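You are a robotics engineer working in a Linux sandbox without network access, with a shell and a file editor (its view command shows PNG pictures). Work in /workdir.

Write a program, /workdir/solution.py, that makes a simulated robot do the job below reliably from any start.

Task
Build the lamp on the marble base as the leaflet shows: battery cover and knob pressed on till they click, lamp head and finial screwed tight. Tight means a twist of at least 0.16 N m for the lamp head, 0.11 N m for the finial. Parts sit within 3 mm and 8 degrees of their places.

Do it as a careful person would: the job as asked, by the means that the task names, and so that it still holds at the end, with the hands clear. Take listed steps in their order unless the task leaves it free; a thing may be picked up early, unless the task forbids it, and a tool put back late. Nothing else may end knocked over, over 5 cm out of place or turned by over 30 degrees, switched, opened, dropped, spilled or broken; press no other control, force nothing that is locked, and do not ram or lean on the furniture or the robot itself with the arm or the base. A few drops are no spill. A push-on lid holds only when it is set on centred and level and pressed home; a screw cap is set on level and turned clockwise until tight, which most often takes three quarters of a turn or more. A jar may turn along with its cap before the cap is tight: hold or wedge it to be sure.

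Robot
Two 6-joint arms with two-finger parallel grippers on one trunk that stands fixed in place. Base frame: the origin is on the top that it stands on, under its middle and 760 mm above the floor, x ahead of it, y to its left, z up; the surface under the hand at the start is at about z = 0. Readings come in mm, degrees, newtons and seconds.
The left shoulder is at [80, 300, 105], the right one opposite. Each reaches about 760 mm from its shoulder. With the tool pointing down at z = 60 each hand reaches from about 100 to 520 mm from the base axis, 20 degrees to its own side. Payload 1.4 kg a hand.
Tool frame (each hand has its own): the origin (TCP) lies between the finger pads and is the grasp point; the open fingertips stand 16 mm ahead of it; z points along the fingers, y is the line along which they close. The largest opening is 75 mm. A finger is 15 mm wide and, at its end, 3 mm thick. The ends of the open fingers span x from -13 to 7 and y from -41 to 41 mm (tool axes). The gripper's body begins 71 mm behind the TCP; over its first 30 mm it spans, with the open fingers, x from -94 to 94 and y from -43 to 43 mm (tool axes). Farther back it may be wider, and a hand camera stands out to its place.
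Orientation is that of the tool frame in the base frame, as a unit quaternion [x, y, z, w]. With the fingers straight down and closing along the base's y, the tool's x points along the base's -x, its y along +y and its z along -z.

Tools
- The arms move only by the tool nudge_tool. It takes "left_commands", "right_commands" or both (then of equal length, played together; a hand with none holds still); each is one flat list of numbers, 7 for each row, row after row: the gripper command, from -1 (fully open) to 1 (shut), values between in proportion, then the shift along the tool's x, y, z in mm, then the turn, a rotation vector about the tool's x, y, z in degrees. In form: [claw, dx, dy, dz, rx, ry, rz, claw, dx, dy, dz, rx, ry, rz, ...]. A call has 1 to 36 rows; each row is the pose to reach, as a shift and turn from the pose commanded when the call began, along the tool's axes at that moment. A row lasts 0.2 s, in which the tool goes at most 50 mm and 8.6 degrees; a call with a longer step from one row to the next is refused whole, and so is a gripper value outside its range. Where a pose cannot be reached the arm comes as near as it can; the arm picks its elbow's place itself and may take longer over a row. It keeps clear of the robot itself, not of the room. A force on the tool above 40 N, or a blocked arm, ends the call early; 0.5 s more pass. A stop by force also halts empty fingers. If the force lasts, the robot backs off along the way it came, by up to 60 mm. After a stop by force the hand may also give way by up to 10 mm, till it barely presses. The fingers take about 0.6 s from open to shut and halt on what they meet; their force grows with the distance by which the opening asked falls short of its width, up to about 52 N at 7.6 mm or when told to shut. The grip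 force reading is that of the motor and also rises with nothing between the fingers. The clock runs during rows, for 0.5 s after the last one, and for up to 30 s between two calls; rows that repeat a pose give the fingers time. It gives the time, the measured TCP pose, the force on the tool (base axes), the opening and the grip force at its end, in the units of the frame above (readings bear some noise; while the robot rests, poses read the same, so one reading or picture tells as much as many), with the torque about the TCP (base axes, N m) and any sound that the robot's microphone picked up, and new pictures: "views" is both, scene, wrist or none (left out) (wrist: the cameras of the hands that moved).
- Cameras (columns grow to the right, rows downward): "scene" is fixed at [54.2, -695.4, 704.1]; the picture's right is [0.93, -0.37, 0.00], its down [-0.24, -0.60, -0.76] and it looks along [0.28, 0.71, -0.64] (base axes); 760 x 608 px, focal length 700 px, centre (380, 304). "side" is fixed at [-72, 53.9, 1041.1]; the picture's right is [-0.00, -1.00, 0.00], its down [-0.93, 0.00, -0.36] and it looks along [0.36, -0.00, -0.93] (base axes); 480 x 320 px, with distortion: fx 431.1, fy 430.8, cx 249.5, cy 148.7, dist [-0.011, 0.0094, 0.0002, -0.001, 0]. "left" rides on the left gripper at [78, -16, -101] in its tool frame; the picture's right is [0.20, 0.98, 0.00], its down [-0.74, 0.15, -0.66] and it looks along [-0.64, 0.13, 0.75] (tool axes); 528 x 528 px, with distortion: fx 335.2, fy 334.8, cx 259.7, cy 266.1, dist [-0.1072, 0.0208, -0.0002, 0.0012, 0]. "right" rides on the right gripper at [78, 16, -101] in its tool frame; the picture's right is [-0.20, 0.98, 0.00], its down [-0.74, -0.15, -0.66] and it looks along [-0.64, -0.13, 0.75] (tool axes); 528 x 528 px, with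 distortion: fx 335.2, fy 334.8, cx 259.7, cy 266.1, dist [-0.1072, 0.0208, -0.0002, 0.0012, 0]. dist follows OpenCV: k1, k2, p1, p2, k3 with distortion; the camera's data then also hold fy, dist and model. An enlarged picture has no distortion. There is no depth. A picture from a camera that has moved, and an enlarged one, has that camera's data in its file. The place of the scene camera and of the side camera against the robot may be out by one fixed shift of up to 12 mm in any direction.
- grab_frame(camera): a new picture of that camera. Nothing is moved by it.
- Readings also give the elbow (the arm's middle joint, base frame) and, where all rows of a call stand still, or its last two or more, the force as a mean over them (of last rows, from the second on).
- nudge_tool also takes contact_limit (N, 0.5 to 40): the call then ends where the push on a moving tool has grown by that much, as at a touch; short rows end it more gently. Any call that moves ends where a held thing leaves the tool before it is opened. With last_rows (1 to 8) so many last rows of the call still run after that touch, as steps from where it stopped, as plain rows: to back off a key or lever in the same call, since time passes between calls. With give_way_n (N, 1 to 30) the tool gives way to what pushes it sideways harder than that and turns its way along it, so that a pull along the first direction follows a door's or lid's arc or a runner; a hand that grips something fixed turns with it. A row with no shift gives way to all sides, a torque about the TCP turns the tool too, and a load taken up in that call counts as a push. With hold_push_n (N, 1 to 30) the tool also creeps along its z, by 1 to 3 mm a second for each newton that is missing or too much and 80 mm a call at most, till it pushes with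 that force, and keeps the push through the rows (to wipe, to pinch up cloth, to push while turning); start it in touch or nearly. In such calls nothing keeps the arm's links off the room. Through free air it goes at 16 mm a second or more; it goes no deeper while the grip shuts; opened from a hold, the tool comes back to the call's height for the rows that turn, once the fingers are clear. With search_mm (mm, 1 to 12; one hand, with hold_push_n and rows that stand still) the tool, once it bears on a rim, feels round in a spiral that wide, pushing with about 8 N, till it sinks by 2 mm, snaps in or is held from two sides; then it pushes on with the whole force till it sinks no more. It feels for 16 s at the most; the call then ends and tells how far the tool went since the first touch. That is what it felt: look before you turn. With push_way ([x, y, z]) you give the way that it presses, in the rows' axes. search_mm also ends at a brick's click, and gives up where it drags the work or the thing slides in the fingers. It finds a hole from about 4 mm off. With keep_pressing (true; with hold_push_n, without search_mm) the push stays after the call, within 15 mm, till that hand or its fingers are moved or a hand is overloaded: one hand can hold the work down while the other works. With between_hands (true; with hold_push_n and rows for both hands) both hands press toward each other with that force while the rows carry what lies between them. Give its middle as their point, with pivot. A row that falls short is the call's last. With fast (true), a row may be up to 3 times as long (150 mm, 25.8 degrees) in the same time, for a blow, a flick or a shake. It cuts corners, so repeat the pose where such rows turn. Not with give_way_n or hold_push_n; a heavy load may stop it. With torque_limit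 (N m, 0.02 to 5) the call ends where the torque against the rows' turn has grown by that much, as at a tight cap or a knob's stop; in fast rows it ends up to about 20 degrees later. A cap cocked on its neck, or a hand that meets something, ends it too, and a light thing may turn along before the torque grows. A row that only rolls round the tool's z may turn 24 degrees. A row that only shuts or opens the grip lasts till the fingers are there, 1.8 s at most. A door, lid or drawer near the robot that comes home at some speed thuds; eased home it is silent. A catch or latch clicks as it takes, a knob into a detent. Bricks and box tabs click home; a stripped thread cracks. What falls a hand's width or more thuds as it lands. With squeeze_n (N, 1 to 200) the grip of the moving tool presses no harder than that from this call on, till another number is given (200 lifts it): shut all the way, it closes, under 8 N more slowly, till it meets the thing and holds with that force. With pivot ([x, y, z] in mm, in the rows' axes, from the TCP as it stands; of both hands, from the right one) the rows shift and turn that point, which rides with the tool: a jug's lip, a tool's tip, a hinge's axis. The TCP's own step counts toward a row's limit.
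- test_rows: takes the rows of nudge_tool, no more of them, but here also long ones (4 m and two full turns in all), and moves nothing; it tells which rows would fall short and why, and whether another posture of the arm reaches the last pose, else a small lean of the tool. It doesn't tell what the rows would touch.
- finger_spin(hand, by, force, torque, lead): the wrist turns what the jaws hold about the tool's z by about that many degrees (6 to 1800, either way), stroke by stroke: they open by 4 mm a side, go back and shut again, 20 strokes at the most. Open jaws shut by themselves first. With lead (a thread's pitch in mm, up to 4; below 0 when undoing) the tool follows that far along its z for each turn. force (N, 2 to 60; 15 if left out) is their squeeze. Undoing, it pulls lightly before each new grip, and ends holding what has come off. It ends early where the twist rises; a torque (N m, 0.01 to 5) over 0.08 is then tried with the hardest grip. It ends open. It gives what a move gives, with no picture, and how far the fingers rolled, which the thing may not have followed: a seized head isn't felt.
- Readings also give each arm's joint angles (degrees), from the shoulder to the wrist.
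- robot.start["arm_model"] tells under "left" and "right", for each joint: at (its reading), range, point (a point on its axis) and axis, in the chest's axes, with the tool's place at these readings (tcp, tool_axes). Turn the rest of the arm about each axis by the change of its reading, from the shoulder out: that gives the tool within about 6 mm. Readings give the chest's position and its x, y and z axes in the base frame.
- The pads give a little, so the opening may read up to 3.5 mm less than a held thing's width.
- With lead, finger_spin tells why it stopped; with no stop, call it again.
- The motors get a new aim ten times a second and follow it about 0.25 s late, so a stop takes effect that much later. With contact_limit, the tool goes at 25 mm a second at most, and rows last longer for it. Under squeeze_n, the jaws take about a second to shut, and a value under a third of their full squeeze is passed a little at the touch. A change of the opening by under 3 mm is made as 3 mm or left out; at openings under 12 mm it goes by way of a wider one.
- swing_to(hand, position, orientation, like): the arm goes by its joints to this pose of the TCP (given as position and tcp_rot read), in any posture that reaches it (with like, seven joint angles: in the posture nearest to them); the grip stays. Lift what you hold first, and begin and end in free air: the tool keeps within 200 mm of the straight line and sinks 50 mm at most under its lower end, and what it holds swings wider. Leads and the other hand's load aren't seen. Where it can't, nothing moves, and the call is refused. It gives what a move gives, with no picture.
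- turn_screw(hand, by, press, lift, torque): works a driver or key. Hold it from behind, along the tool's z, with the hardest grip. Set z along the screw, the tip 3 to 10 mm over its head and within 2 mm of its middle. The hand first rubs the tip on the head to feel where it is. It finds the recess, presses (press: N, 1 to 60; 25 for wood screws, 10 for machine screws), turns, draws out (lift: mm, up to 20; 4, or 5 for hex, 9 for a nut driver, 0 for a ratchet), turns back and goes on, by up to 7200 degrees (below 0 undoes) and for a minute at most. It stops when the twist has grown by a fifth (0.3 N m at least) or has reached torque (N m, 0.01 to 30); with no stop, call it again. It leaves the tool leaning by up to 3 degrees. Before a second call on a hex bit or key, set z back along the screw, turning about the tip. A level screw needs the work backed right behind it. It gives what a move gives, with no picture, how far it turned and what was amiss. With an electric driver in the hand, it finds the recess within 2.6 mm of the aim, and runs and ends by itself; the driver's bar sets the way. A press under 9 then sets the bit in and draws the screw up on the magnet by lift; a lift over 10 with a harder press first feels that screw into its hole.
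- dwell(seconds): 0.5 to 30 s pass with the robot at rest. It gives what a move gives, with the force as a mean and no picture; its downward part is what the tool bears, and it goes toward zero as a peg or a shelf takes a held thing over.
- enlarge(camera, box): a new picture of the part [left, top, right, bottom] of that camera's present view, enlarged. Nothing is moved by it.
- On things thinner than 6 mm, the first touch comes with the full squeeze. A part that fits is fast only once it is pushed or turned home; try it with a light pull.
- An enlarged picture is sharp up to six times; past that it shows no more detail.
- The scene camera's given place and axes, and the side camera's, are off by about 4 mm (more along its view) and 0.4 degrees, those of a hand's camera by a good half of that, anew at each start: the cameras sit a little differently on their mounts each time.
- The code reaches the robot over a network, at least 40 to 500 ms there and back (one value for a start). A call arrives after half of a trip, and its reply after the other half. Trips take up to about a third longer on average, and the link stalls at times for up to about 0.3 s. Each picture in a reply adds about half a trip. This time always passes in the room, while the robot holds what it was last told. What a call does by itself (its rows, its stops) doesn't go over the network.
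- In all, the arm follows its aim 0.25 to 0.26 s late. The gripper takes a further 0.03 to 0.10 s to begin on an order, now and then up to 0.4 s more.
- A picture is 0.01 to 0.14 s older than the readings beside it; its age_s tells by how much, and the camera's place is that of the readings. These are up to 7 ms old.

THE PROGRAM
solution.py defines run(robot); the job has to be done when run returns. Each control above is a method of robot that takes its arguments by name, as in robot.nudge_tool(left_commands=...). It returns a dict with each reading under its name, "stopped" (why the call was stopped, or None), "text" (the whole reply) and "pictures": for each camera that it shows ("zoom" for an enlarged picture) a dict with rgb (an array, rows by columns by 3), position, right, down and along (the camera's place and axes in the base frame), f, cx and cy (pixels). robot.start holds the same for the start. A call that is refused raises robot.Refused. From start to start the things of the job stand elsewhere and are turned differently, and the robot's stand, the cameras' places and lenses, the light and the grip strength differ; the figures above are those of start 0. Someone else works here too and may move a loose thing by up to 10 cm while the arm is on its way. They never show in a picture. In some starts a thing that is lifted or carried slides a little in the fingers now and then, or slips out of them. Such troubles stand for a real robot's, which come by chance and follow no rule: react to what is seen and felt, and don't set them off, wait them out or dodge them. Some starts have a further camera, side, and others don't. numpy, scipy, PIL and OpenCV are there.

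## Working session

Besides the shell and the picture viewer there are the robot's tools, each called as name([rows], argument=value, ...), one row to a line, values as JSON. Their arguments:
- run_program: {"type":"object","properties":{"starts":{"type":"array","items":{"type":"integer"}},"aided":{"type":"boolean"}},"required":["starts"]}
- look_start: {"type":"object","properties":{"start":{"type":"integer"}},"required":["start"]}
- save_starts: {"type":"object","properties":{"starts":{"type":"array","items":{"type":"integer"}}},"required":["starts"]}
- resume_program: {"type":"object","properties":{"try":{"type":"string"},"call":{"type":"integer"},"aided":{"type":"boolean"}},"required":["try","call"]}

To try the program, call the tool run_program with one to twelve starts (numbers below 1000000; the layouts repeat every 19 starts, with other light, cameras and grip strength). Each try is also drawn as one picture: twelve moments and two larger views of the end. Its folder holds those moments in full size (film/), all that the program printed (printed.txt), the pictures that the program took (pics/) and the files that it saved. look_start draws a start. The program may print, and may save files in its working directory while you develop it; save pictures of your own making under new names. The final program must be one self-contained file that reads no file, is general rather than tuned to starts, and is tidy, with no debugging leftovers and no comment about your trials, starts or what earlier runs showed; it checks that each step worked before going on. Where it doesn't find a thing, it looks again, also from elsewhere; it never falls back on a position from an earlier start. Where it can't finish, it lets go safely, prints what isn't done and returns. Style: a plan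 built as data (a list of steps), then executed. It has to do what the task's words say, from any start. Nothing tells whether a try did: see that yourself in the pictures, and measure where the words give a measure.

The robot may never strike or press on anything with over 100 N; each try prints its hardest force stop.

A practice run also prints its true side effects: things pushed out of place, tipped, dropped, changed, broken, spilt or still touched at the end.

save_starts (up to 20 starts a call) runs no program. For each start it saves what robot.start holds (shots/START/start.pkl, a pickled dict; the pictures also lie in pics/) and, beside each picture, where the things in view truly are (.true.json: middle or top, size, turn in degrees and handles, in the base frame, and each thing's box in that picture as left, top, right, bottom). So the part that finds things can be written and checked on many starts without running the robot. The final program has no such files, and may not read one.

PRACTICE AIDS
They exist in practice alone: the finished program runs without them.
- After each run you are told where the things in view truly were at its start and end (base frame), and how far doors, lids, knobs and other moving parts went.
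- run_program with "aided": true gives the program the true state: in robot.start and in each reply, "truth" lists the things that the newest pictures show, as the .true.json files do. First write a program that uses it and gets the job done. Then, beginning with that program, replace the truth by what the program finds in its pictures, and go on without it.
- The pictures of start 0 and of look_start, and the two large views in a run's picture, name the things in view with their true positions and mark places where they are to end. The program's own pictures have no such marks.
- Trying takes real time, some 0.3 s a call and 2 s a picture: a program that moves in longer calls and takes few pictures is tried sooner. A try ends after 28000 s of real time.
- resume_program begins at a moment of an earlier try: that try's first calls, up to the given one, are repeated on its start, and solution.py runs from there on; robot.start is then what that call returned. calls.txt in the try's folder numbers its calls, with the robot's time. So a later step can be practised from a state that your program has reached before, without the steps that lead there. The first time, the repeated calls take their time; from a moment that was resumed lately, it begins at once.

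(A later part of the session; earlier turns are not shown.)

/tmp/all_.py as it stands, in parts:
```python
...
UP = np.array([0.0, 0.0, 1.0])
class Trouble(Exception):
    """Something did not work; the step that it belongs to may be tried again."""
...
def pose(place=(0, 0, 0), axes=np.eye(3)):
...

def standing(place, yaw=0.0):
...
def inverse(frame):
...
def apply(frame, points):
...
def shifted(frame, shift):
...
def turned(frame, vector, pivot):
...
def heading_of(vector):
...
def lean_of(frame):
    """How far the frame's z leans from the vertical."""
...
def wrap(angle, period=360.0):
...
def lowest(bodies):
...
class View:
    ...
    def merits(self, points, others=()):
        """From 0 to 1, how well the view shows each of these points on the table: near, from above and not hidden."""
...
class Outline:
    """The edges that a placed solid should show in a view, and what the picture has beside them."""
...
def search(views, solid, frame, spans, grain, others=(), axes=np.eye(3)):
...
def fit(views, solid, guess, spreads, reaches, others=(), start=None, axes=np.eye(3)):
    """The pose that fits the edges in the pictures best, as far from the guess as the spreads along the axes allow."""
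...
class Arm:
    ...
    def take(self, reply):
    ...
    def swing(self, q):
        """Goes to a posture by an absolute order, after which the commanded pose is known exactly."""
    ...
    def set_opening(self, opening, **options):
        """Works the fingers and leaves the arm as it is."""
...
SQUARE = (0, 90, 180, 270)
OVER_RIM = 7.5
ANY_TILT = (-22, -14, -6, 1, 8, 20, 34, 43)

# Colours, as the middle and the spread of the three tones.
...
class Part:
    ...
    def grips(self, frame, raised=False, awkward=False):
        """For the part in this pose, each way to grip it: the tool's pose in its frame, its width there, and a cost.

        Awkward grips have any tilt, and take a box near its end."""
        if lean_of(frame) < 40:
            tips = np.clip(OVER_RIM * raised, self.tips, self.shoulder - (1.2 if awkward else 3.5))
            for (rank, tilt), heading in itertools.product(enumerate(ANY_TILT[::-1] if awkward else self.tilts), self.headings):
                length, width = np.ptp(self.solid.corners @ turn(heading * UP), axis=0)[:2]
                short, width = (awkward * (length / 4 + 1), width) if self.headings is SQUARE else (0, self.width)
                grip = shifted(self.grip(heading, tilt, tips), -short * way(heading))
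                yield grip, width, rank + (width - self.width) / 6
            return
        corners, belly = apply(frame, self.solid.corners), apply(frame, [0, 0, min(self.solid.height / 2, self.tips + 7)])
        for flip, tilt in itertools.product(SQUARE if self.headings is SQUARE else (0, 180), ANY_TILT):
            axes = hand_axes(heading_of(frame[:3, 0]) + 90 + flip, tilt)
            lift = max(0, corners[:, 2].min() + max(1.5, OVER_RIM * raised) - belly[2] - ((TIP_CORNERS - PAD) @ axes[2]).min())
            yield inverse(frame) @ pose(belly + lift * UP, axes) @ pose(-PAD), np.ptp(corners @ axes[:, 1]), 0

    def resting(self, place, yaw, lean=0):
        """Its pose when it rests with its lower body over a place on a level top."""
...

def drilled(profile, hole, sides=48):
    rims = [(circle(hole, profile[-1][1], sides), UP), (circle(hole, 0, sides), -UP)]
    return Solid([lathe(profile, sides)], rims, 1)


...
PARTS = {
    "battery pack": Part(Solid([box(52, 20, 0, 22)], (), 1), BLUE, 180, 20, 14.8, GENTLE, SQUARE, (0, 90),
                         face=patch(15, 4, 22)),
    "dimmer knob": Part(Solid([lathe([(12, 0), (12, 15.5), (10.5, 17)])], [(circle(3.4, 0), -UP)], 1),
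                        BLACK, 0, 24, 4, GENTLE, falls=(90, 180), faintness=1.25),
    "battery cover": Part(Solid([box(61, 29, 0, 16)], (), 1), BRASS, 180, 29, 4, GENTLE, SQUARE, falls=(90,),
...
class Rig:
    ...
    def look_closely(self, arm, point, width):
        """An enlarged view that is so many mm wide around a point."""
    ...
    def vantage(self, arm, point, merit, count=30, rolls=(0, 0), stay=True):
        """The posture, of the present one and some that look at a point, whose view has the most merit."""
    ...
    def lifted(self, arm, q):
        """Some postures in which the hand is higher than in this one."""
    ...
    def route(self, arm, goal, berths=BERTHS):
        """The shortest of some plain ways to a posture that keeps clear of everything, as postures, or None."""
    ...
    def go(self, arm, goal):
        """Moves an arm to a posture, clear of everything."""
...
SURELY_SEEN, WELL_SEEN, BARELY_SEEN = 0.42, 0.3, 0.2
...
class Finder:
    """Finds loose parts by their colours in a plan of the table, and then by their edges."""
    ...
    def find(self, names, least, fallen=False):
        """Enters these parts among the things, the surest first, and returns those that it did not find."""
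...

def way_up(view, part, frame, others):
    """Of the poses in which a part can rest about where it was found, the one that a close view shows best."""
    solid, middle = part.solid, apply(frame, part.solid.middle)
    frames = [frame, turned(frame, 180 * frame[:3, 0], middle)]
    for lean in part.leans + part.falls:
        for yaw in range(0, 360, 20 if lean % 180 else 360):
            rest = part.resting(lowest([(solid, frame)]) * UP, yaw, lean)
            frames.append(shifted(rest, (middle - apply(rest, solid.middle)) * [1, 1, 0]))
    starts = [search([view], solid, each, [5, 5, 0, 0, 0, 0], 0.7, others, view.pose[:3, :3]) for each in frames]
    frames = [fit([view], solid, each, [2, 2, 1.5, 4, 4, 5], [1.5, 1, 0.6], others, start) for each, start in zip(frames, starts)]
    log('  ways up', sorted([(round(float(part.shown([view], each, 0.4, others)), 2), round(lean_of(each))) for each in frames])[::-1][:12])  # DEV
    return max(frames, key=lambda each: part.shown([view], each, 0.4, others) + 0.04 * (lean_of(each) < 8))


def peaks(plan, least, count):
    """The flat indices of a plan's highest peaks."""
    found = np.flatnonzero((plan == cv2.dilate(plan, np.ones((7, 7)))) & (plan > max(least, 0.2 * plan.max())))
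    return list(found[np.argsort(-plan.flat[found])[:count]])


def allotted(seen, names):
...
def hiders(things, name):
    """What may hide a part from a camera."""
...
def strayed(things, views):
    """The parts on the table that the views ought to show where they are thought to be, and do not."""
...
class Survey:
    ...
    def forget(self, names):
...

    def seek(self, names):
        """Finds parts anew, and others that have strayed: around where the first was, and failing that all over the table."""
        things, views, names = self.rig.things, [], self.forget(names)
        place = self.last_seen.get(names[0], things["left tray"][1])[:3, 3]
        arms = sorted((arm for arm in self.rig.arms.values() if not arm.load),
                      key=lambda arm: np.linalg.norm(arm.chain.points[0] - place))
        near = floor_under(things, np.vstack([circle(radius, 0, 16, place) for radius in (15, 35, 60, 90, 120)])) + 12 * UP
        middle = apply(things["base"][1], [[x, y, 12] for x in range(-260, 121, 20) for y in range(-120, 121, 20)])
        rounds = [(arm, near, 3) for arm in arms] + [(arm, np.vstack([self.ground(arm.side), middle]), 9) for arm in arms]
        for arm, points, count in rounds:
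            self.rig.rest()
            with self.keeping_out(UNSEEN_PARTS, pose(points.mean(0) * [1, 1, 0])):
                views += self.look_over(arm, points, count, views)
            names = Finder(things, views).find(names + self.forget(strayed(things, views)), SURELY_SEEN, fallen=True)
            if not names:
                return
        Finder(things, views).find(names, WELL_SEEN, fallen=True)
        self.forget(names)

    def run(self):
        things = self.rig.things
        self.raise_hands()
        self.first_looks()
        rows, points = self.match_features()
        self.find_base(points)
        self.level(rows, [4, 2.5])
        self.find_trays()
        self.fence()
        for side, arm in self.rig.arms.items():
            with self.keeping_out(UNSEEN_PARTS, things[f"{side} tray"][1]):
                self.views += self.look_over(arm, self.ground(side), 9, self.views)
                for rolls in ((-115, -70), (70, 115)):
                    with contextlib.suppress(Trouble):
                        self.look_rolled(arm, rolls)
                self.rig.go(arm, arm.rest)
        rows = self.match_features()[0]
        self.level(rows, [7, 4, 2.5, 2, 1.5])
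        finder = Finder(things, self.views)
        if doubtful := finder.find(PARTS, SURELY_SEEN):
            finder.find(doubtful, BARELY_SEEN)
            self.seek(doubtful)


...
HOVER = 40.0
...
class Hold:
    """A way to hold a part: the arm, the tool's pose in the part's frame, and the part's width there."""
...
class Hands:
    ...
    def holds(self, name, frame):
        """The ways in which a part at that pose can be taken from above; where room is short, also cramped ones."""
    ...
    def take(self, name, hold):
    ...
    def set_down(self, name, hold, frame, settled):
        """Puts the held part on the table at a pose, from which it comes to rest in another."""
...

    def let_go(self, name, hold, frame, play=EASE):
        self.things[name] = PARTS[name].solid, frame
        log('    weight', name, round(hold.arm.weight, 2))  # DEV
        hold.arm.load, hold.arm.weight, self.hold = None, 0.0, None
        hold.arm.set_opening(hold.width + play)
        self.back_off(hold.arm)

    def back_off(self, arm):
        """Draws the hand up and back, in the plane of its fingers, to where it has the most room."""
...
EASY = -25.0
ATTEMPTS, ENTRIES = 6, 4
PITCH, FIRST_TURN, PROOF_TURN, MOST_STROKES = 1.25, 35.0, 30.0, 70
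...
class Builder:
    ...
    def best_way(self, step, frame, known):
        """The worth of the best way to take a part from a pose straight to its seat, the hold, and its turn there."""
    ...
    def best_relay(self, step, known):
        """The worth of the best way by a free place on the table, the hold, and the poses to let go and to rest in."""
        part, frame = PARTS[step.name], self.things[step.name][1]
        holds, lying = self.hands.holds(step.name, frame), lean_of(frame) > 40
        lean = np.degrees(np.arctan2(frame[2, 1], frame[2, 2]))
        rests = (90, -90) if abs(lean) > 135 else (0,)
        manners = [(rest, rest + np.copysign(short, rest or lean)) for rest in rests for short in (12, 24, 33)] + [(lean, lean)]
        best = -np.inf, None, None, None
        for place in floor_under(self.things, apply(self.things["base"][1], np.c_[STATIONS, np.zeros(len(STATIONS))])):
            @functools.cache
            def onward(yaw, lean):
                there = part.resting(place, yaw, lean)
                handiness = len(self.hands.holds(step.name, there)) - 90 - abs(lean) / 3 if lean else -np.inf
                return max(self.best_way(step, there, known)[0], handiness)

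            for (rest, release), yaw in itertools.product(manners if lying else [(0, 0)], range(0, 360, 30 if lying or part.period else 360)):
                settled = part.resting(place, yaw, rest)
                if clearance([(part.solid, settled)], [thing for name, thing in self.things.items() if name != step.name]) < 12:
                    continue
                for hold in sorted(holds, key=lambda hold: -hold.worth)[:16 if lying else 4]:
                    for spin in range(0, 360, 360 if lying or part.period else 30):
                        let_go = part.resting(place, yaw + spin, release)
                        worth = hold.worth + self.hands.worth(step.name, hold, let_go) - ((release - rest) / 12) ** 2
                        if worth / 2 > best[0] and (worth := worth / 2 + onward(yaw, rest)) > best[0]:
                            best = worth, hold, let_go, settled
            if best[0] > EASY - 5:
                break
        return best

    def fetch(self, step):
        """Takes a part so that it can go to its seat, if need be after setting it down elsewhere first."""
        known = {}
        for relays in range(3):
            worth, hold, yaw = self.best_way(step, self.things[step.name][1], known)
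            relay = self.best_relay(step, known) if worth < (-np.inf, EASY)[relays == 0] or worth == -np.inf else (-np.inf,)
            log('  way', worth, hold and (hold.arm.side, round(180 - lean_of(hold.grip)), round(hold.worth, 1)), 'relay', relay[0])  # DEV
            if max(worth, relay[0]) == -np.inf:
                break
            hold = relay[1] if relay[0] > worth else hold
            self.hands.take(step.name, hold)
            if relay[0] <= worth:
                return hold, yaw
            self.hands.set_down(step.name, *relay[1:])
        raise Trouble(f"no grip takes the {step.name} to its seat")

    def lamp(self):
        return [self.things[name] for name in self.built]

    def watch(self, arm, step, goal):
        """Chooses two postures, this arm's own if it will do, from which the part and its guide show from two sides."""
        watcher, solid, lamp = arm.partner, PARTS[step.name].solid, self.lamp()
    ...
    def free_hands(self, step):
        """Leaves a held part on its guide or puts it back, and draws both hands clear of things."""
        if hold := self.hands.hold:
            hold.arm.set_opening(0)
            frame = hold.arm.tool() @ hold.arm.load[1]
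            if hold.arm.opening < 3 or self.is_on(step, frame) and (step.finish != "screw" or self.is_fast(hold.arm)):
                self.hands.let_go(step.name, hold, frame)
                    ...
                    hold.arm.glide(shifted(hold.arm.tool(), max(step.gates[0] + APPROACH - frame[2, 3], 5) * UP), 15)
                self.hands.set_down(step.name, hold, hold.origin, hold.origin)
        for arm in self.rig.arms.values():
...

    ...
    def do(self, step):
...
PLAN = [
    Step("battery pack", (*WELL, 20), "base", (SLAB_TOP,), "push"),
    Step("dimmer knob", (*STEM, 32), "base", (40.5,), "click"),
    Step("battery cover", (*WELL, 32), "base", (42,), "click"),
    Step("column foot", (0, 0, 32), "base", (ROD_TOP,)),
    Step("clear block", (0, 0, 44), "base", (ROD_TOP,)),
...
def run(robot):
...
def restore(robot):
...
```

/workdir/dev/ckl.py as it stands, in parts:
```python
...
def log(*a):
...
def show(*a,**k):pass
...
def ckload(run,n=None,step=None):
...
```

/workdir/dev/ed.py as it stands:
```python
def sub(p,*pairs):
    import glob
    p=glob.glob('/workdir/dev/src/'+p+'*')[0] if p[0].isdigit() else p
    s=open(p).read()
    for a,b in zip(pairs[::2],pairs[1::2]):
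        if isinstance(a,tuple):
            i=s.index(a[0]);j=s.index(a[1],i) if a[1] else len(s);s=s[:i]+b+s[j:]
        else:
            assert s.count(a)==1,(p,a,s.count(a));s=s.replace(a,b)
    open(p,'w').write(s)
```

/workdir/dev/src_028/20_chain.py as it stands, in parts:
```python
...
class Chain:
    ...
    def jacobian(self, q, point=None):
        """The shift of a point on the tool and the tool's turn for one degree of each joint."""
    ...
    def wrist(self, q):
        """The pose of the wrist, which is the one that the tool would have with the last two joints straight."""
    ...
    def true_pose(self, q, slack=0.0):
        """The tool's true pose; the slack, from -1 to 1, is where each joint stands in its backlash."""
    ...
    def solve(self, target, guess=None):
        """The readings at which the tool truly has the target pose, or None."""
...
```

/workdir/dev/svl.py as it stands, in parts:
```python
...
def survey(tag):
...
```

```bash
cd /workdir/dev; cat > p_.py <<'E'
from ed import sub
sub('58',('def way_up(','def peaks('),'''def way_up(view, part, frame, others):
    """Of the poses in which a part can rest about where it was found, the one that a close view shows best."""
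    def shown(frame):
        hole = Outline(view, solid, frame, others, lambda points: np.linalg.norm(points, axis=1) < 4.5)
        plain = hole.seek(2).strength.sum() / hole.lengths.sum() if lean_of(frame) > 135 and len(hole) > 5 else 0.55
        return part.shown([view], frame, 0.4, others) + 0.3 * (plain - 0.55)

    solid, middle = part.solid, apply(frame, part.solid.middle)
    frames = [frame, turned(frame, 180 * frame[:3, 0], middle)]
    for lean in part.leans + part.falls:
        for yaw in range(0, 360, 30 if lean % 180 else 360):
            rest = part.resting(lowest([(solid, frame)]) * UP, yaw, lean)
            frames.append(shifted(rest, (middle - apply(rest, solid.middle)) * [1, 1, 0]))
    starts = [search([view], solid, each, [5, 5, 0, 0, 0, 0], 0.7, others, view.pose[:3, :3]) for each in frames]
    frames = [fit([view], solid, each, [2, 2, 1.5, 4, 4, 5], [1.5, 1, 0.6], others, start) for each, start in zip(frames, starts)]
    log('  ways up', sorted([(round(float(shown(each)), 2), round(lean_of(each))) for each in frames])[::-1][:12])  # DEV
    return max(frames, key=shown)


''')
sub('60',('''            names = Finder(things, views).find(names + self.forget''','''    def run(self)'''),'''            names = list(dict.fromkeys(names + self.forget(strayed(things, views))))
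            missing = Finder(things, views).find([name for name in names if name not in things], SURELY_SEEN, fallen=True)
            if not missing:
                break
        else:
            Finder(things, views).find(missing, WELL_SEEN, fallen=True)
            self.forget(missing)
        for name in names:
            if name in things and 180 in PARTS[name].falls:
                self.examine(name)

    def examine(self, name):
        """Looks closely at a part whose outline hardly tells which way up it is."""
        (solid, frame), others = self.rig.things[name], hiders(self.rig.things, name)
        middle, probes = apply(frame, solid.middle), apply(frame, solid.probes[::7])
        arm = self.arms_near(middle)[0]
        self.rig.rest()
        self.rig.go(arm, self.rig.vantage(arm, middle, lambda view: view.merits(probes, others).mean()))
        view = self.rig.look_closely(arm, middle, 2 * solid.bound + 24)
        seen = way_up(view, PARTS[name], frame, others)
        log('  examined', name, (seen - frame)[:3, 3], round(lean_of(frame)), round(lean_of(seen))); show(view, [(solid, seen)])  # DEV
        if seen[:3, 2] @ frame[:3, 2] < 0.97:
            seen = shifted(seen, (middle - apply(seen, solid.middle)) * [1, 1, 0])
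            self.rig.things[name] = solid, shifted(seen, (lowest([(solid, frame)]) - lowest([(solid, seen)])) * UP)

''','''        arms = sorted((arm for arm in self.rig.arms.values() if not arm.load),
                      key=lambda arm: np.linalg.norm(arm.chain.points[0] - place))
''','''        arms = self.arms_near(place)
''','''    def seek(self, names):''','''    def arms_near(self, place):
        """The free arms, the one nearer to a place first."""
        return sorted((arm for arm in self.rig.arms.values() if not arm.load),
                      key=lambda arm: np.linalg.norm(arm.chain.points[0] - place))

    def seek(self, names):''')
sub('70','''    def let_go(self''','''    def put_back(self, name, hold):
        """Puts the held part where it was taken from: as it stood there, or else as it now sits in the fingers."""
        (solid, held), frame = hold.arm.load, hold.origin
        if self.worth(name, Hold(hold.arm, inverse(held), hold.width), frame, (0.8 * HOVER,)) == -np.inf:
            frame = frame @ hold.grip @ held
            frame = shifted(frame, max(0, lowest([(solid, hold.origin)]) - lowest([(solid, frame)])) * UP)
        self.set_down(name, hold, frame, hold.origin)

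    def let_go(self''')
sub('80','self.hands.set_down(step.name, hold, hold.origin, hold.origin)','self.hands.put_back(step.name, hold)',
'ATTEMPTS, ENTRIES = 6, 4','ATTEMPTS, ENTRIES = 8, 4',
('''        lean = np.degrees(np.arctan2(frame[2, 1]''','''        best = -np.inf, None, None, None'''),'',
'itertools.product(manners if lying else [(0, 0)], ','itertools.product(part.rightings(frame), ',
('''        known = {}
        for relays''','''        raise Trouble(f"no grip takes'''),'''        known = {}
        for relays in range(5):
            self.choose_axis(step.name)
            worth, hold, yaw = self.best_way(step, self.things[step.name][1], known)
            relay = self.best_relay(step, known) if worth == -np.inf or worth < EASY and not relays else (-np.inf,)
            log('  way', worth, hold and (hold.arm.side, round(180 - lean_of(hold.grip)), round(hold.worth, 1)), 'relay', relay[0], [round(lean_of(f)) for f in relay[2:] if f is not None])  # DEV
            if max(worth, relay[0]) == -np.inf:
                break
            if worth >= relay[0]:
                self.hands.take(step.name, hold)
                return hold, yaw
            _, hold, let_go, settled = relay
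            self.hands.take(step.name, hold)
            self.hands.set_down(step.name, hold, let_go, settled)
            if lean_of(settled) > LYING and not PARTS[step.name].period:
                self.survey.seek([step.name])
                if step.name not in self.things:
                    break
''','''    def fetch(self, step):''','''    def choose_axis(self, name):
        """Turns the frame of a round part that is not upright, so that its x is a good line for the fingers to close on."""
        solid, frame = self.things[name]
        if lean_of(frame) > LYING and not PARTS[name].period:
            level = heading_of(frame[2, :2]) - 90
            frames = [frame @ standing((0, 0, 0), level + spin) for spin in range(0, 180, 20)]
            self.things[name] = solid, max((each for each in frames if abs(each[2, 0]) < 0.12), key=lambda each: sum(
                np.exp(hold.worth / 10) for hold in self.hands.holds(name, each)))

    def fetch(self, step):''','lean_of(frame) > 40','lean_of(frame) > LYING')
sub('52','''OVER_RIM = 7.5
''','''OVER_RIM = 7.5
LYING = 40.0
''','lean_of(frame) < 40','lean_of(frame) < LYING','''

def drilled(''','''
    def rightings(self, frame):
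        """The leans at which it may be set down from a pose, each with the lean at which to let it go."""
        if lean_of(frame) < LYING:
            return [(0, 0)]
        lean, rests = np.degrees(np.arctan2(frame[2, 1], frame[2, 2])), np.unique(np.outer([1, -1], self.leans + self.falls))
        ways = [(rest, rest + np.copysign(short, rest or lean)) for rest in rests for short in (12, 24, 33)]
        return [(lean, lean)] + [(rest, release) for rest, release in ways if abs(rest) < abs(lean) - 20
                                 and abs(wrap(release - lean)) < 92 and rest == rests[np.abs(rests - release).argmin()]]


def drilled(''')
E
python3 p_.py; cat > t85.py <<'E'
from ckl import *
import time
b=ckload('028_start176',step=14)
for n,ls in(('finial',(180,163,124,90,55)),('dimmer knob',(180,90)),('battery pack',(180,90,-90)),('lamp head',(102,)),('battery cover',(180,90))):
    for l in ls:print(n,l,[(int(a),int(c)) for a,c in PARTS[n].rightings(PARTS[n].resting(np.zeros(3),0,l))])
st=PLAN[14];P=PARTS['finial']
for lean,yaw in((180,0),(163,0),(163,90),(124,40),(90,10),(90,100),(55,200)):
    b.things['finial']=P.solid,P.resting(np.array([207,217,5.]),yaw,lean)@standing((0,0,0),37);t=time.time();out=[]
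    for k in range(5):
        b.choose_axis('finial');known={}
        w,h,y=b.best_way(st,b.things['finial'][1],known)
        if w>EASY or w>-np.inf and k:out.append(('direct',round(w),h.arm.side,round(180-lean_of(h.grip))));break
        r=b.best_relay(st,known)
        if r[0]<=w:out.append(('direct',w));break
        out.append((round(r[0]),r[1].arm.side,round(lean_of(r[2])),round(lean_of(r[3]))));b.things['finial']=P.solid,r[3]
    print(lean,yaw,out,round(time.time()-t))
E
python3 t85.py
```

```text
finial 180 [(180, 180), (-124, -136), (-90, -102), (90, 102), (124, 136)]
finial 163 [(163, 163), (-124, -136), (90, 102), (124, 136)]
finial 124 [(124, 124), (55, 67), (90, 102)]
finial 90 [(90, 90), (0, 12), (0, 24), (55, 67)]
finial 55 [(55, 55), (0, 12), (0, 24)]
dimmer knob 180 [(180, 180), (-90, -102), (-90, -114), (-90, -123), (90, 102), (90, 114), (90, 123)]
dimmer knob 90 [(90, 90), (0, 12), (0, 24), (0, 33)]
battery pack 180 [(180, 180), (-90, -102), (-90, -114), (-90, -123), (90, 102), (90, 114), (90, 123)]
battery pack 90 [(90, 90), (0, 12), (0, 24), (0, 33)]
battery pack -90 [(-90, -90), (0, -12), (0, -24), (0, -33)]
lamp head 102 [(102, 102), (0, 12), (0, 24), (0, 33)]
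battery cover 180 [(180, 180), (-90, -102), (-90, -114), (-90, -123), (90, 102), (90, 114), (90, 123)]
battery cover 90 [(90, 90), (0, 12), (0, 24), (0, 33)]
180 0 [(-27, 'left', 102, 90), ('direct', -19, 'right', 84)] 29
163 0 [(-28, 'left', 102, 90), ('direct', -17, 'left', 84)] 28
163 90 [(-24, 'left', 102, 90), ('direct', -18, 'left', 91)] 14
124 40 [(-25, 'left', 102, 90), ('direct', -17, 'left', 91)] 14
90 10 [('direct', -21, 'left', 84)] 2
90 100 [('direct', -15, 'left', 76)] 1
55 200 [('direct', np.float64(-25.103428612102327))] 8
```

```bash
cd /workdir/dev; cat harness.py; sed -n 800,822p ../runs/028_start176/calls.txt | cut -c1-110; sed -n 2258,2291p ../runs/028_start176/log.txt | cut -c1-130
```

```text
import base64, zlib, traceback
class Spy:
    def __init__(s, r, start, n): s.r = r; s.start = start; s.Refused = r.Refused; s.n = n
    def __getattr__(s, name):
        def f(**k):
            s.n += 1; return getattr(s.r, name)(**k)
        return f
ARM_KEYS = 'q slack opening asked_opening command lag breakaway weight'.split()
def solid_of(n):
    return PARTS[n].solid if n in PARTS else {'base': BASE, 'mast': MAST, 'behind base': BEHIND_BASE}.get(n) or (ARM_FOOT if 'foot' in n else PAST_TRAY[n.split()[1]] if 'past' in n else TRAY)
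def snapshot(b, step, **more):
    rig = b.rig; n = rig.robot.n; start = rig.robot.start
    start = {**start, 'pictures': {c: {**p, 'rgb': np.zeros_like(p['rgb'])} for c, p in start['pictures'].items() if c in SIDES}}
    open(f'ck{n}.pkl', 'wb').write(zlib.compress(pickle.dumps(dict(start=start, errors=rig.errors, things={n: f for n, (_, f) in rig.things.items()}, step=step, calls=n, more=more, built=b.built, layout=b.layout,
                     arms={s: {**{k: getattr(a, k) for k in ARM_KEYS}, 'load': a.load and ([n for n in PARTS if PARTS[n].solid is a.load[0]][0], a.load[1])} for s, a in rig.arms.items()}))))
    log('CHECKPOINT', n, 'next step', step, list(more), 'wall', round(time.time() - T0), 'cpu', round(time.process_time()))
def restore(robot):
    if isinstance(CK, list):
        ck = min(CK, key=lambda c: np.abs(np.subtract(c['key'], robot.start['left_position'] + robot.start['right_position'])).sum())
        rig = Rig(Spy(robot, robot.start, 0))
    else:
        ck = CK; rig = Rig(Spy(robot, ck['start'], ck['calls']))
    s = Survey(rig); b = Builder(rig, s); rig.errors = s.errors = ck['errors']; b.layout = ck['layout']
    pickle.dump(rig.robot.start, open('start.pkl', 'wb'))
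    set_errors(s.chains, [], rig.errors)
    rig.things.update({n: (solid_of(n), f) for n, f in ck['things'].items()}); s.fence()
    if 'arms' in ck:
        b.built = ck['built']
        for side, a in rig.arms.items():
            for k in ARM_KEYS: setattr(a, k, ck['arms'][side][k])
            load = ck['arms'][side]['load']; a.load = load and (PARTS[load[0]].solid, load[1])
    else: s.raise_hands()
    return b, ck
T0 = time.time()
800 1659.7 s enlarge
801 1674.0 s nudge_tool
802 1676.8 s nudge_tool
803 1679.7 s nudge_tool
804 1689.3 s nudge_tool
805 1689.3 s grab_frame
806 1689.5 s enlarge
807 1692.0 s nudge_tool
808 1692.1 s enlarge
809 1693.9 s nudge_tool
810 1695.3 s nudge_tool
811 1696.7 s nudge_tool
812 1698.0 s nudge_tool
813 1699.4 s nudge_tool
814 1700.8 s nudge_tool
815 1703.8 s nudge_tool
816 1705.8 s nudge_tool
817 1706.6 s swing_to
818 1707.3 s swing_to
819 1709.1 s nudge_tool
820 1710.3 s nudge_tool
821 1712.4 s nudge_tool
822 1713.3 s nudge_tool
     tap [ 0.    0.    0.   -0.57  0.    0.  ] gone [-0.01  0.07 -0.06 -0.66  0.01 -0.  ]
     settle miss [-0.42 -0.41  0.33 -1.07 -0.3  -0.8 ]
   fingers right 1703.8 22.0 25.7 [192.36 251.17  28.22]  
   HALT right 1705.8 [191.72 251.56  67.86] F [-0.1, 0.3, -1.2] 0.2 stopped in row 7 (right hand): the held thing left the tool
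   swing 1706.6 [-0.05  0.17 -0.06  0.01  0.01 -0.  ]
   swing 1707.3 [-0.03  0.01 -0.   -0.01  0.03 -0.01]
TROUBLE the right arm stopped in row 7 (right hand): the held thing left the tool ['    self.halt(self.reply["stopped"].split(";")
   fingers right 1709.1 0.2 0.1 [191.76 251.73  67.25]  
    weight finial 0.4
   fingers right 1710.3 30.2 0.0 [191.77 251.76  67.18]  
   send right 7 1712.4 [190.74 249.67 107.51] lag [ 0.09 -1.59 -1.36  0.99  0.02  0.09] F [0.2, -0.5, -2.9] 30.2  
     follow short [ 0.   -0.07  0.78  0.18  0.    0.  ] ways [ 0. -1. -1.  1.  0.  0.] weight 0.0
   fingers left 1713.3 31.0 0.1 [166.06 499.58 289.89]  
   send left 8 1715.6 [152.23 476.43 332.04] lag [-0.05  0.55 -1.36  0.95 -0.04  0.25] F [-0.7, -1.5, -2.1] 31.0  
     follow short [-0.54  0.21 -0.04 -0.31 -0.93 -0.61] ways [ 1.  1. -1.  1.  1.  1.] weight 0.0
   fingers right 1716.5 30.2 0.0 [191.33 249.5  107.64]  
   send right 7 1718.6 [190.72 249.67 147.08] lag [ 0.01  1.18 -0.93  0.96  0.02  0.09] F [-1.7, -4.9, -2.3] 30.2  
     follow short [ 0.   -0.49  0.2   0.07  0.    0.  ] ways [ 0.  1. -1.  1.  0.  0.] weight 0.0
   send right 27 1724.8 [ 288.28 -256.31  304.5 ] lag [ 0.19 -0.45  0.86 -1.26 -0.03 -0.2 ] F [0.4, 1.1, 3.1] 30.2  
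     follow short [-0.33  0.11  0.2   0.29 -0.48 -0.31] ways [-1. -1.  1. -1. -1. -1.] weight 0.0
   send left 18 1729.0 [283.53 265.12 295.92] lag [-0.32 -0.43  0.83 -0.97 -0.03  0.35] F [0.3, -0.2, 2.0] 31.0  
     follow short [-0.81  0.17  0.2   0.13 -0.81 -1.3 ] ways [ 1. -1.  1. -1. -1. -1.] weight 0.0
cover left [0.   0.   1.   1.75]
   send left 11 1734.7 [205.79 199.79 148.58] lag [ 0.09  0.64  0.44  0.95 -0.84 -1.28] F [0.4, 1.5, 0.8] 31.0  
     follow short [-0.25 -0.04 -0.29  0.21 -0.06  0.33] ways [ 1.  1.  1.  1. -1. -1.] weight 0.0
  picture 240 left
   send left 11 1737.7 [171.59 127.94 141.91] lag [ 0.52  0.84 -1.06  0.59  0.84  1.04] F [-1.0, 2.7, -1.4] 31.0  
     follow short [ 0.31  0.01 -0.32 -0.19 -0.05  0.17] ways [ 1.  1. -1.  1.  1.  1.] weight 0.0
  picture 241 left
   send left 14 1741.2 [268.86 269.28 149.09] lag [-0.64  0.73 -1.04  0.65 -0.95  0.8 ] F [-2.2, -0.2, -1.7] 31.0  
     follow short [ 0.31 -0.14 -0.18 -0.01  0.14 -0.15] ways [-1.  1. -1.  1. -1.  1.] weight 0.0
  picture 242 left
  found finial [207.25 217.09   5.56] 0 0 0.74
  way -16.927516293948717 ('left', 47, np.float64(-7.1)) relay -inf
```

```bash
cd /workdir/dev; cat > exp.py <<'E'
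def run(robot):
    b, ck = restore(robot)
    try:
        for a in b.rig.arms.values():
            a.take(robot.start); a.swing(a.q)
        a.set_opening(30); b.hands.back_off(a)
        b.survey.seek(['finial'])
        b.do(PLAN[14]); b.rig.rest()
    except Exception: log(traceback.format_exc()); print(traceback.format_exc()[-200:])
E
python3 build.py exp.py ../runs/028_start176/ck800.pkl
```

```text
calls 800 step 14
2390 lines
```

resume_program(try="028_start176", call=818)

```text
start 176: the program ran to its end; ended at 2896 s after 590 calls; force stops 0; side effects: none; picture: runs/029_start176/film.png
truly, at the start (base frame, mm): column foot middle [256.0, -265.0, 11.0], turned 39.0 degrees; clear block middle [341.0, -421.0, 13.0], turned 157.0 degrees; spacer ring middle [314.0, -233.0, 10.0], turned -147.0 degrees; amber block middle [486.0, -188.0, 17.0], turned -86.0 degrees; spacer ring middle [367.0, -203.0, 10.0], turned -56.0 degrees; green block middle [425.0, -217.0, 15.0], turned -102.0 degrees; spacer ring middle [242.0, -206.0, 10.0], turned 24.0 degrees; red bead middle [471.0, -359.0, 15.0], turned 171.0 degrees; battery pack middle [253.0, 245.0, 16.0], turned -145.0 degrees; diffuser tube middle [223.0, 112.0, 26.0], turned -86.0 degrees; lampshade middle [412.0, 195.0, 49.0], turned -86.0 degrees; battery cover middle [289.0, 135.0, 13.0], turned 2.0 degrees; dimmer knob middle [292.0, 340.0, 9.0], turned -18.0 degrees; lamp head middle [476.0, -293.0, 19.0], turned -150.0 degrees; finial middle [187.0, 250.0, 17.0], turned -86.0 degrees; lamp parts tray middle [381.0, -268.0, 6.0], turned -86.0 degrees
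truly, at the end (base frame, mm): column foot middle [395.0, -33.0, 38.0], turned 118.0 degrees; clear block middle [394.0, -33.0, 57.0], turned -87.0 degrees; spacer ring middle [394.0, -32.0, 109.0], turned -128.0 degrees; amber block middle [395.0, -32.0, 92.0], turned -86.0 degrees; spacer ring middle [395.0, -32.0, 75.0], turned -37.0 degrees; green block middle [395.0, -32.0, 124.0], turned -87.0 degrees; spacer ring middle [394.0, -32.0, 139.0], turned 88.0 degrees; red bead middle [394.0, -33.0, 153.0], turned -66.0 degrees; battery pack middle [398.0, -84.0, 31.0], turned -86.0 degrees; diffuser tube middle [394.0, -32.0, 199.0], turned -110.0 degrees; lampshade middle [395.0, -32.0, 194.0], turned -85.0 degrees; battery cover middle [399.0, -84.0, 40.0], turned -86.0 degrees; dimmer knob middle [390.0, 20.0, 41.0], turned -54.0 degrees; lamp head middle [394.0, -32.0, 203.0], turned 130.0 degrees; finial middle [193.0, 222.0, 17.0], turned 107.0 degrees; lamp parts tray middle [336.0, 190.0, 6.0], turned -86.0 degrees
truly, parts that move: kettle lid turns from 0 (shut) to 82 (open) degrees: -0 at the start, -0 to -0 on the way, -0 at the end
finial: the finial does not go on
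finial: the right arm did not follow
finial: the right arm did not follow
finial: the left arm finds no free way
finial: the finial does not go on
finial: the finial does not go on
finial: the finial does not go on
finial: the finial is not where it was
    b.do(PLAN[14]); b.rig.rest()
    ~~~~^^^^^^^^^^
  File "solution.py", line 2304, in do
    raise Trouble(f"the {step.name} could not be fitted")
<run_path>.Trouble: the finial could not be fitted
```

```bash
cd /workdir/dev; grep -n 'TROUBLE\|found finial\|  way \|ways up\|examined\|locate\|inspect\|HALT' ../runs/029_start176/log.txt | cut -c1-210; grep -B2 examined ../runs/029_start176/log.txt | grep picture | tr '\n' ' '
```

```text
22:  found finial [206.8  216.67  28.95] 0 180 0.8
28:  ways up [(0.74, 0), (0.74, 0), (0.68, 179), (0.68, 179), (0.57, 163), (0.56, 165), (0.51, 164), (0.41, 59), (0.38, 166), (0.31, 58), (0.3, 166), (0.3, 165)]
29:  examined finial [  1.39   0.43 -23.84] 180 0
30:  way -16.967211057046118 ('left', 47, np.float64(-7.1)) relay -inf []
35:    locate finial [0.87 1.52 2.94] [0. 0. 0.] support 0.54 0.16
41:    locate finial [ 0.48 -2.21  1.07] [0. 0. 0.] support 0.44 0.33
50:    inspect finial [-0.22 -0.47  0.56] [-0.16  1.38  0.18] held y 0.13 support 0.43
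316:TROUBLE the finial does not go on ['    self.attempt(step)', '  File "solution.py", line 2227, in attempt']
353:  found finial [205.09 224.16  28.98] -1 180 0.69
359:  ways up [(0.76, 0), (0.76, 0), (0.68, 180), (0.68, 180), (0.61, 161), (0.52, 166), (0.49, 167), (0.48, 57), (0.46, 167), (0.39, 123), (0.33, 53), (0.32, 165)]
360:  examined finial [  1.13  -0.4  -23.92] 180 0
361:  way -20.345294097591857 ('right', 47, np.float64(-11.1)) relay -inf []
369:   HALT right 1968.7 [ 226.5  -285.01  463.56] F [0.4, 0.7, -1.2] 36.2 did not follow
372:TROUBLE the right arm did not follow ['    self.halt("did not follow")', '  File "solution.py", line 741, in halt']
387:  found finial [205.16 223.77  29.02] 1 180 0.77
393:  ways up [(0.74, 0), (0.74, 0), (0.68, 180), (0.67, 180), (0.55, 165), (0.52, 165), (0.4, 168), (0.39, 166), (0.39, 56), (0.33, 122), (0.28, 166), (0.28, 165)]
394:  examined finial [  1.75   0.66 -23.95] 180 0
395:  way -20.303227063216724 ('right', 47, np.float64(-11.0)) relay -inf []
403:   HALT right 2029.6 [ 208.79 -266.88  493.08] F [-0.2, 0.2, 0.8] 36.2 did not follow
406:TROUBLE the right arm did not follow ['    self.halt("did not follow")', '  File "solution.py", line 741, in halt']
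421:  found finial [205.11 224.59  28.99] 0 180 0.69
427:  ways up [(0.83, 179), (0.83, 179), (0.82, 0), (0.82, 0), (0.54, 164), (0.51, 165), (0.49, 58), (0.45, 166), (0.4, 58), (0.4, 58), (0.38, 165), (0.38, 122)]
428:  examined finial [ 0.51 -0.71 -1.04] 180 179
429:  way -inf ('left', 174, np.float64(-9.7)) relay -33.769191810509156 [102, 90]
434:    locate finial [0.94 0.45 0.53] [ 0.   -0.    0.18] support 0.66 0.21
440:    locate finial [ 1.58 -1.07  0.94] [ 0.   -0.    0.19] support 0.59 0.35
449:    inspect finial [ 1.28  0.5  -0.4 ] [-0.08 -0.08  0.06] held y 0.04 support 0.66
454:TROUBLE the left arm finds no free way ['    self.go(arm, goals[0])', '  File "solution.py", line 1204, in go']
482:  found finial [204.5  225.53   5.61] 0 0 0.72
488:  ways up [(0.75, 0), (0.75, 0), (0.66, 179), (0.66, 179), (0.51, 165), (0.43, 57), (0.42, 164), (0.39, 168), (0.34, 165), (0.34, 122), (0.3, 165), (0.29, 89)]
489:  examined finial [0.83 1.22 0.01] 0 0
490:  way -20.44732957149848 ('right', 44, np.float64(-11.1)) relay -inf []
499:    locate finial [-1.03 -0.21  0.33] [0. 0. 0.] support 0.62 0.12
511:    locate finial [0.16 0.81 1.36] [ 0. -0.  0.] support 0.45 0.27
529:    inspect finial [-0.48  0.61  0.07] [ 0.04  0.83 -0.04] held y -0.25 support 0.48
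847:TROUBLE the finial does not go on ['    self.attempt(step)', '  File "solution.py", line 2227, in attempt']
887:  found finial [204.36 224.24  28.81] 5 180 0.7
895:  ways up [(0.81, 179), (0.81, 179), (0.81, 0), (0.81, 0), (0.43, 56), (0.39, 123), (0.36, 56), (0.35, 165), (0.32, 165), (0.32, 123), (0.31, 57), (0.31, 53)]
896:  examined finial [  1.19  -0.16 -23.82] 180 0
897:  way -25.22732115908748 ('right', 44, np.float64(-15.9)) relay -26.2473258284978 [0, 0]
908:    locate finial [0.9  2.77 1.11] [ 0.  0. -0.] support 0.57 0.19
917:    locate finial [ 2.4  -0.07  0.49] [0. 0. 0.] support 0.48 0.37
926:    inspect finial [0.24 0.52 0.48] [-0.03  0.78  0.03] held y -0.36 support 0.5
1217:TROUBLE the finial does not go on ['    self.attempt(step)', '  File "solution.py", line 2227, in attempt']
1259:  found finial [208.45 227.83  29.02] 0 180 0.72
1267:  ways up [(0.72, 0), (0.72, 0), (0.64, 179), (0.64, 179), (0.43, 56), (0.42, 167), (0.37, 168), (0.36, 123), (0.33, 56), (0.29, 123), (0.29, 56), (0.29, 54)]
1268:  examined finial [  1.75   0.8  -23.57] 180 0
1269:  way -18.742644040479032 ('left', 47, np.float64(-8.9)) relay -inf []
1275:    locate finial [ 0.07 -1.1   3.43] [-0.  0.  0.] support 0.59 0.17
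1284:    locate finial [1.57 0.98 0.27] [-0.  0.  0.] support 0.5 0.33
1293:    inspect finial [-0.34  0.19  0.24] [ 0.17  0.35 -0.2 ] held y -0.88 support 0.39
1609:TROUBLE the finial does not go on ['    self.attempt(step)', '  File "solution.py", line 2227, in attempt']
1646:  found finial [200.5  227.53   8.9 ] 0 5 0.68
1652:  ways up [(0.76, 0), (0.75, 0), (0.63, 180), (0.59, 177), (0.41, 57), (0.4, 166), (0.32, 86), (0.31, 123), (0.31, 57), (0.29, 54), (0.29, 50), (0.27, 123)]
1653:  examined finial [ 2.53 -1.09 -2.78] 5 0
1654:  way -19.296632552707198 ('right', 44, np.float64(-10.0)) relay -inf []
1663:    locate finial [ 2.67 -0.9  -1.2 ] [-0.  0.  0.] support 0.36 0.18
1669:    locate finial [-1.84 -0.12 -0.25] [-0. -0. -0.] support 0.28 0.31
1670:TROUBLE the finial is not where it was ['    if arm.settle(self.locate(arm, name, 2) @ hold.grip, PAD, (1.3, 1.2, 1.5, 2)) > 3:', '  File "solution.py", line 1758, in locate']
  picture 5 left   picture 31 left   picture 35 left   picture 39 left   picture 47 left   picture 75 left   picture 103 left   picture 131 left 
```

```bash
cd /workdir/dev; python3 mm.py 029_176 5 31 39 47; sed -n 361,372p ../runs/029_start176/log.txt | cut -c1-200;  sed -n 450,456p ../runs/029_start176/log.txt | cut -c1-200
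```

```text
  way -20.345294097591857 ('right', 47, np.float64(-11.1)) relay -inf []
   send left 11 1960.0 [284.25 267.95 295.22] lag [-0.29 -0.4  -1.17 -0.99  0.61  0.99] F [0.1, -1.0, -0.8] 36.2  
     follow short [-0.02 -0.    0.1  -0.19 -0.11  0.1 ] ways [-1. -1. -1. -1.  1.  1.] weight 0.0
   send left 10 1962.6 [261.97 404.99 295.1 ] lag [ 0.3   0.08 -0.11  0.31  0.1  -0.2 ] F [1.9, -1.4, -0.1] 36.2  
     follow short [-0.6  0.  -0.   0.   0.  -0. ] ways [-1.  0.  0.  0.  0.  0.] weight 0.0
   send left 10 1965.2 [167.29 499.25 292.75] lag [-0.56  0.3  -0.09  0.91 -0.69 -0.8 ] F [1.2, -0.5, 1.1] 36.2  
     follow short [ 0.41  0.   -0.   -0.19 -0.   -0.  ] ways [-1.  0.  0.  1.  0.  0.] weight 0.0
   send right 30 1968.7 [ 226.5  -285.01  463.56] lag [ 87.02  74.38  10.72 -47.1   28.7   14.61] F [0.4, 0.7, -1.2] 36.2  
   HALT right 1968.7 [ 226.5  -285.01  463.56] F [0.4, 0.7, -1.2] 36.2 did not follow
   swing 1969.7 [-4.65 -0.48 -0.53  0.96 -4.65 -0.99]
   swing 1970.4 [ 0.1   0.01 -0.   -0.01  0.1  -0.  ]
TROUBLE the right arm did not follow ['    self.halt("did not follow")', '  File "solution.py", line 741, in halt']
   send right 11 2118.7 [ 273.29 -395.08  302.35] lag [-0.3  -0.08 -0.19 -0.11 -0.56 -0.5 ] F [0.8, 0.6, -1.4] 36.2  
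     follow short [ 0.18 -0.   -0.   -0.   -0.18 -0.  ] ways [-1.  0.  0.  0. -1.  0.] weight 0.0
   send right 11 2121.5 [ 175.47 -498.9   299.  ] lag [ 0.07  0.54 -0.28 -1.11 -0.18 -0.11] F [2.1, 1.0, -0.5] 36.2  
     follow short [-0.27  0.   -0.   -0.   -0.   -0.69] ways [-1.  0.  0.  0.  0. -1.] weight 0.0
TROUBLE the left arm finds no free way ['    self.go(arm, goals[0])', '  File "solution.py", line 1204, in go']
   fingers left 2123.3 22.0 24.2 [202.1  221.77  64.05]  
   send left 4 2124.9 [203.82 219.45  58.44] lag [-0.13  0.77  0.72 -0.47 -0.12 -0.21] F [-0.7, 0.5, 0.9] 22.0  
```

View /tmp/m.png

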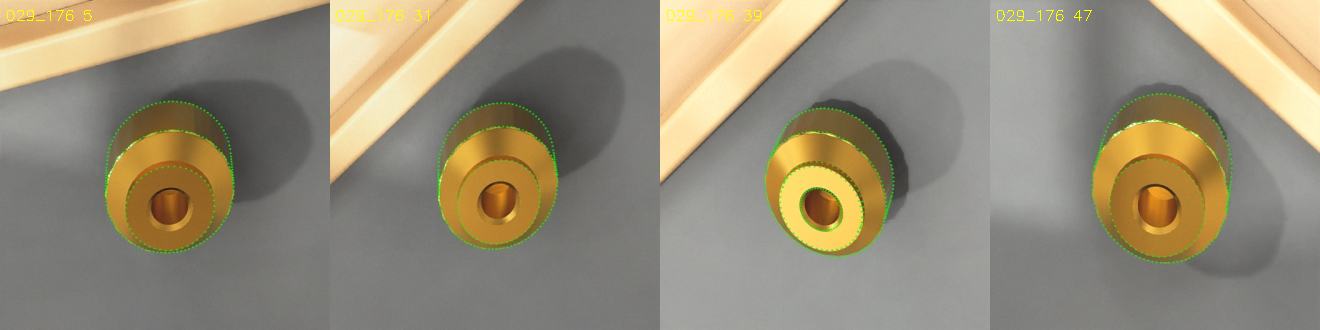

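```bash
cd /workdir/dev; cat src/20_chain.py; cat > t86.py <<'E'
from svl import *
b=ckload('028_start176',step=14);R=b.rig;L,A=R.arms['left'],R.arms['right'];P=PARTS['finial']
b.things['finial']=P.solid,standing([206,223.8,5.1])
L.q=L.rest-[70,0,0,0,0,0];A.q=A.rest.copy();A.opening=36
print(A.chain.limits.T,A.chain.points[0])
H=[h for h in b.hands.holds('finial',b.things['finial'][1]) if h.arm is A];h=max(H,key=lambda h:h.worth)
g=A.chain.solve(shifted(b.things['finial'][1]@h.grip,40*UP))
for q in [A.q]+R.route(A,g):print(q,A.chain.true_pose(q)[:3,3],A.chain.wrist(q)[:3,3]-A.chain.points[0])
print()
for q in R.lifted(A,A.rest):print(q,A.chain.true_pose(q)[:3,3],A.chain.wrist(q)[:3,3]-A.chain.points[0],np.linalg.svd(A.chain.jacobian(q)/np.array([5,5,5,1,1,1])[:,None])[1][-1].round(3))
E
python3 t86.py; grep -c 'did not follow' ../runs/0[12]*/log.txt | grep -v ':0'
```

```text
# ---------------------------------------------------------------- kinematics

JOINTS = [0, 1, 3, 4, 5, 6]
USUAL_BACKLASH = np.array([0.16, 0.05, 0.04, 0.05, 0.11, 0.07])
USUAL_SAG = np.array([0.0, 0.0, 0.6, 0.0, 0.7, 0.0])
HAND_MASS_CENTRE = np.array([-50.0, 0.0, -115.0])
LEVER = 150.0


class Chain:
    """An arm's kinematics, with the errors between its readings and its true pose."""

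    def __init__(self, model, chest):
        self.at = np.array(model["at"], float)[JOINTS]
        self.limits = np.array(model["range"], float)[JOINTS]
        self.points = apply(chest, np.array(model["point"])[JOINTS])
        self.axes = unit(np.array(model["axis"], float)[JOINTS]) @ chest[:3, :3].T
        self.tool = chest @ pose(model["tcp"], Rotation.from_matrix(np.array(model["tool_axes"]).T).as_matrix())
        self.offsets = np.zeros(6)
        self.sag, self.backlash = USUAL_SAG, USUAL_BACKLASH
        self.stand = self.mount = np.eye(4)

    def frames(self, q):
        """The tool's pose, and a point and the axis of every joint."""
        rotation, shift, points, axes = np.eye(3), np.zeros(3), [], []
        for point, axis, angle in zip(self.points, self.axes, q - self.at):
            points.append(rotation @ point + shift)
            axes.append(rotation @ axis)
            rotation = rotation @ turn(axis * angle)
            shift = points[-1] - rotation @ point
        return pose(shift, rotation) @ self.tool, np.array(points), np.array(axes)

    def read_pose(self, q):
        return self.frames(q)[0]

    def jacobian(self, q, point=None):
        """The shift of a point on the tool and the tool's turn for one degree of each joint."""
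        tool, points, axes = self.frames(q)
        point = tool[:3, 3] if point is None else point
        return np.vstack([np.radians(np.cross(axes, point - points)).T, axes.T])

    def loads(self, q):
        """The lever, in units of 100 mm, of the weight that each joint bears."""
        tool, points, axes = self.frames(q)
        reaches = apply(tool, HAND_MASS_CENTRE) - points
        reaches[1] += (points[2] - points[1]) / 2
        return (reaches[:, 0] * axes[:, 1] - reaches[:, 1] * axes[:, 0]) / 100

    def wrist(self, q):
        """The pose of the wrist, which is the one that the tool would have with the last two joints straight."""
        return self.stand @ self.read_pose(np.r_[(q + self.offsets)[:4], 90, 0])

    def forearm(self, q):
        """The pose of the forearm, with its x from the elbow to the wrist."""
        _, points, axes = self.frames(q + self.offsets)
        along = unit(points[3] - points[2])
        return self.stand @ pose(points[2], np.c_[along, axes[2], np.cross(along, axes[2])])

    def error(self, q):
        """The true joint angles less the read ones: fixed offsets, and the sag under the hand's weight."""
        return self.offsets + self.sag * self.loads(q)

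    def true_pose(self, q, slack=0.0):
        """The tool's true pose; the slack, from -1 to 1, is where each joint stands in its backlash."""
        return self.stand @ self.read_pose(q + self.error(q) - slack * self.backlash)

    def solve(self, target, guess=None):
        """The readings at which the tool truly has the target pose, or None."""
        q = self.match(inverse(self.stand) @ target, self.guess(target) if guess is None else guess + self.offsets)
        if q is None:
            return None
        q = q - self.error(q - self.offsets)
        return q if self.room(q) > -1.8 else None

    def match(self, target, guess):
        q = np.array(guess, float)
        weights = np.r_[1, 1, 1, np.full(3, np.radians(LEVER))]
        for _ in range(25):
            tool = self.read_pose(q)
            miss = weights * np.r_[(target - tool)[:3, 3], turn_of(target @ inverse(tool))]
            if np.linalg.norm(miss) < 0.02:
                return q
            slope = weights[:, None] * self.jacobian(q)
            step = np.linalg.solve(slope.T @ slope + 1e-3 * np.eye(6), slope.T @ miss)
            q += step * min(1, 35 / np.abs(step).max(), 0.6 * q[2] / max(-step[2], 1e-6))
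        return None

    def room(self, q):
        """How far the joints are from their ends, less what leading them against friction takes."""
        return np.minimum(q - self.limits[:, 0], self.limits[:, 1] - q).min() - 2.5

    def guess(self, target):
        """A plain posture that faces the target."""
        bearing = heading_of(apply(target, [-45, 0, -165]) - self.points[0])
        roll = wrap(heading_of(target[:3, 1]) - 90 - bearing)
        return np.array([bearing * np.sign(self.axes[0, 2]), 20, 90, 45, 90, roll * np.sign(self.axes[5] @ -self.tool[:3, 2])])
[[-148.  -88.    2.  -88.    2. -118.]
 [ 173.  118.  175.   88.  178.  118.]] [  59.9 -300.    64. ]
[ 10. -35. 100.  65.  90.   0.] [ 288.59 -256.54  304.38] [228.45  42.21 248.71]
[ 10. -45.  75.  65.  90.   0.] [ 197.56 -273.49  488.47] [134.4   24.67 428.15]
[ 79.68  32.8   83.66  25.36 114.57  25.43] [201.34 219.08  66.16] [ 92.83 534.66   3.03]

[  9.97 -28.03  84.18  73.97  89.98  -0.02] [ 288.59 -256.54  349.45] [227.82  42.03 292.33] 0.241
[  9.94 -18.8   64.15  84.94  89.95  -0.04] [ 288.59 -256.54  394.46] [227.34  41.88 335.49] 0.243
[ 10. -35.  90.  75.  90.   0.] [ 258.21 -262.24  336.53] [197.35  36.37 279.22] 0.184
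[ 10. -45. 100.  75.  90.   0.] [ 223.44 -268.87  307.12] [162.58  29.73 249.81] 0.116
[ 10. -47.  90.  75.  90.   0.] [ 206.81 -271.92  369.91] [144.73  26.45 311.28] 0.032
[ 10. -60. 100.  75.  90.   0.] [ 166.82 -279.55  338.95] [104.54  18.79 279.92] 0.065
[ 10. -60.  90.  65.  90.   0.] [ 156.09 -281.43  433.99] [ 92.93  16.74 373.66] 0.142
[ 10. -75. 110.  65.  90.   0.] [ 145.86 -283.51  342.59] [ 82.74  14.67 283.11] 0.157
[ 10. -75.  90.  65.  90.   0.] [  68.23 -298.06  443.95] [  5.77   0.24 381.21] 0.341
[ 10. -45.  75.  65.  90.   0.] [ 197.56 -273.49  488.47] [134.4   24.67 428.15] 0.048
../runs/020_start130/log.txt:1
../runs/029_start176/log.txt:4
```

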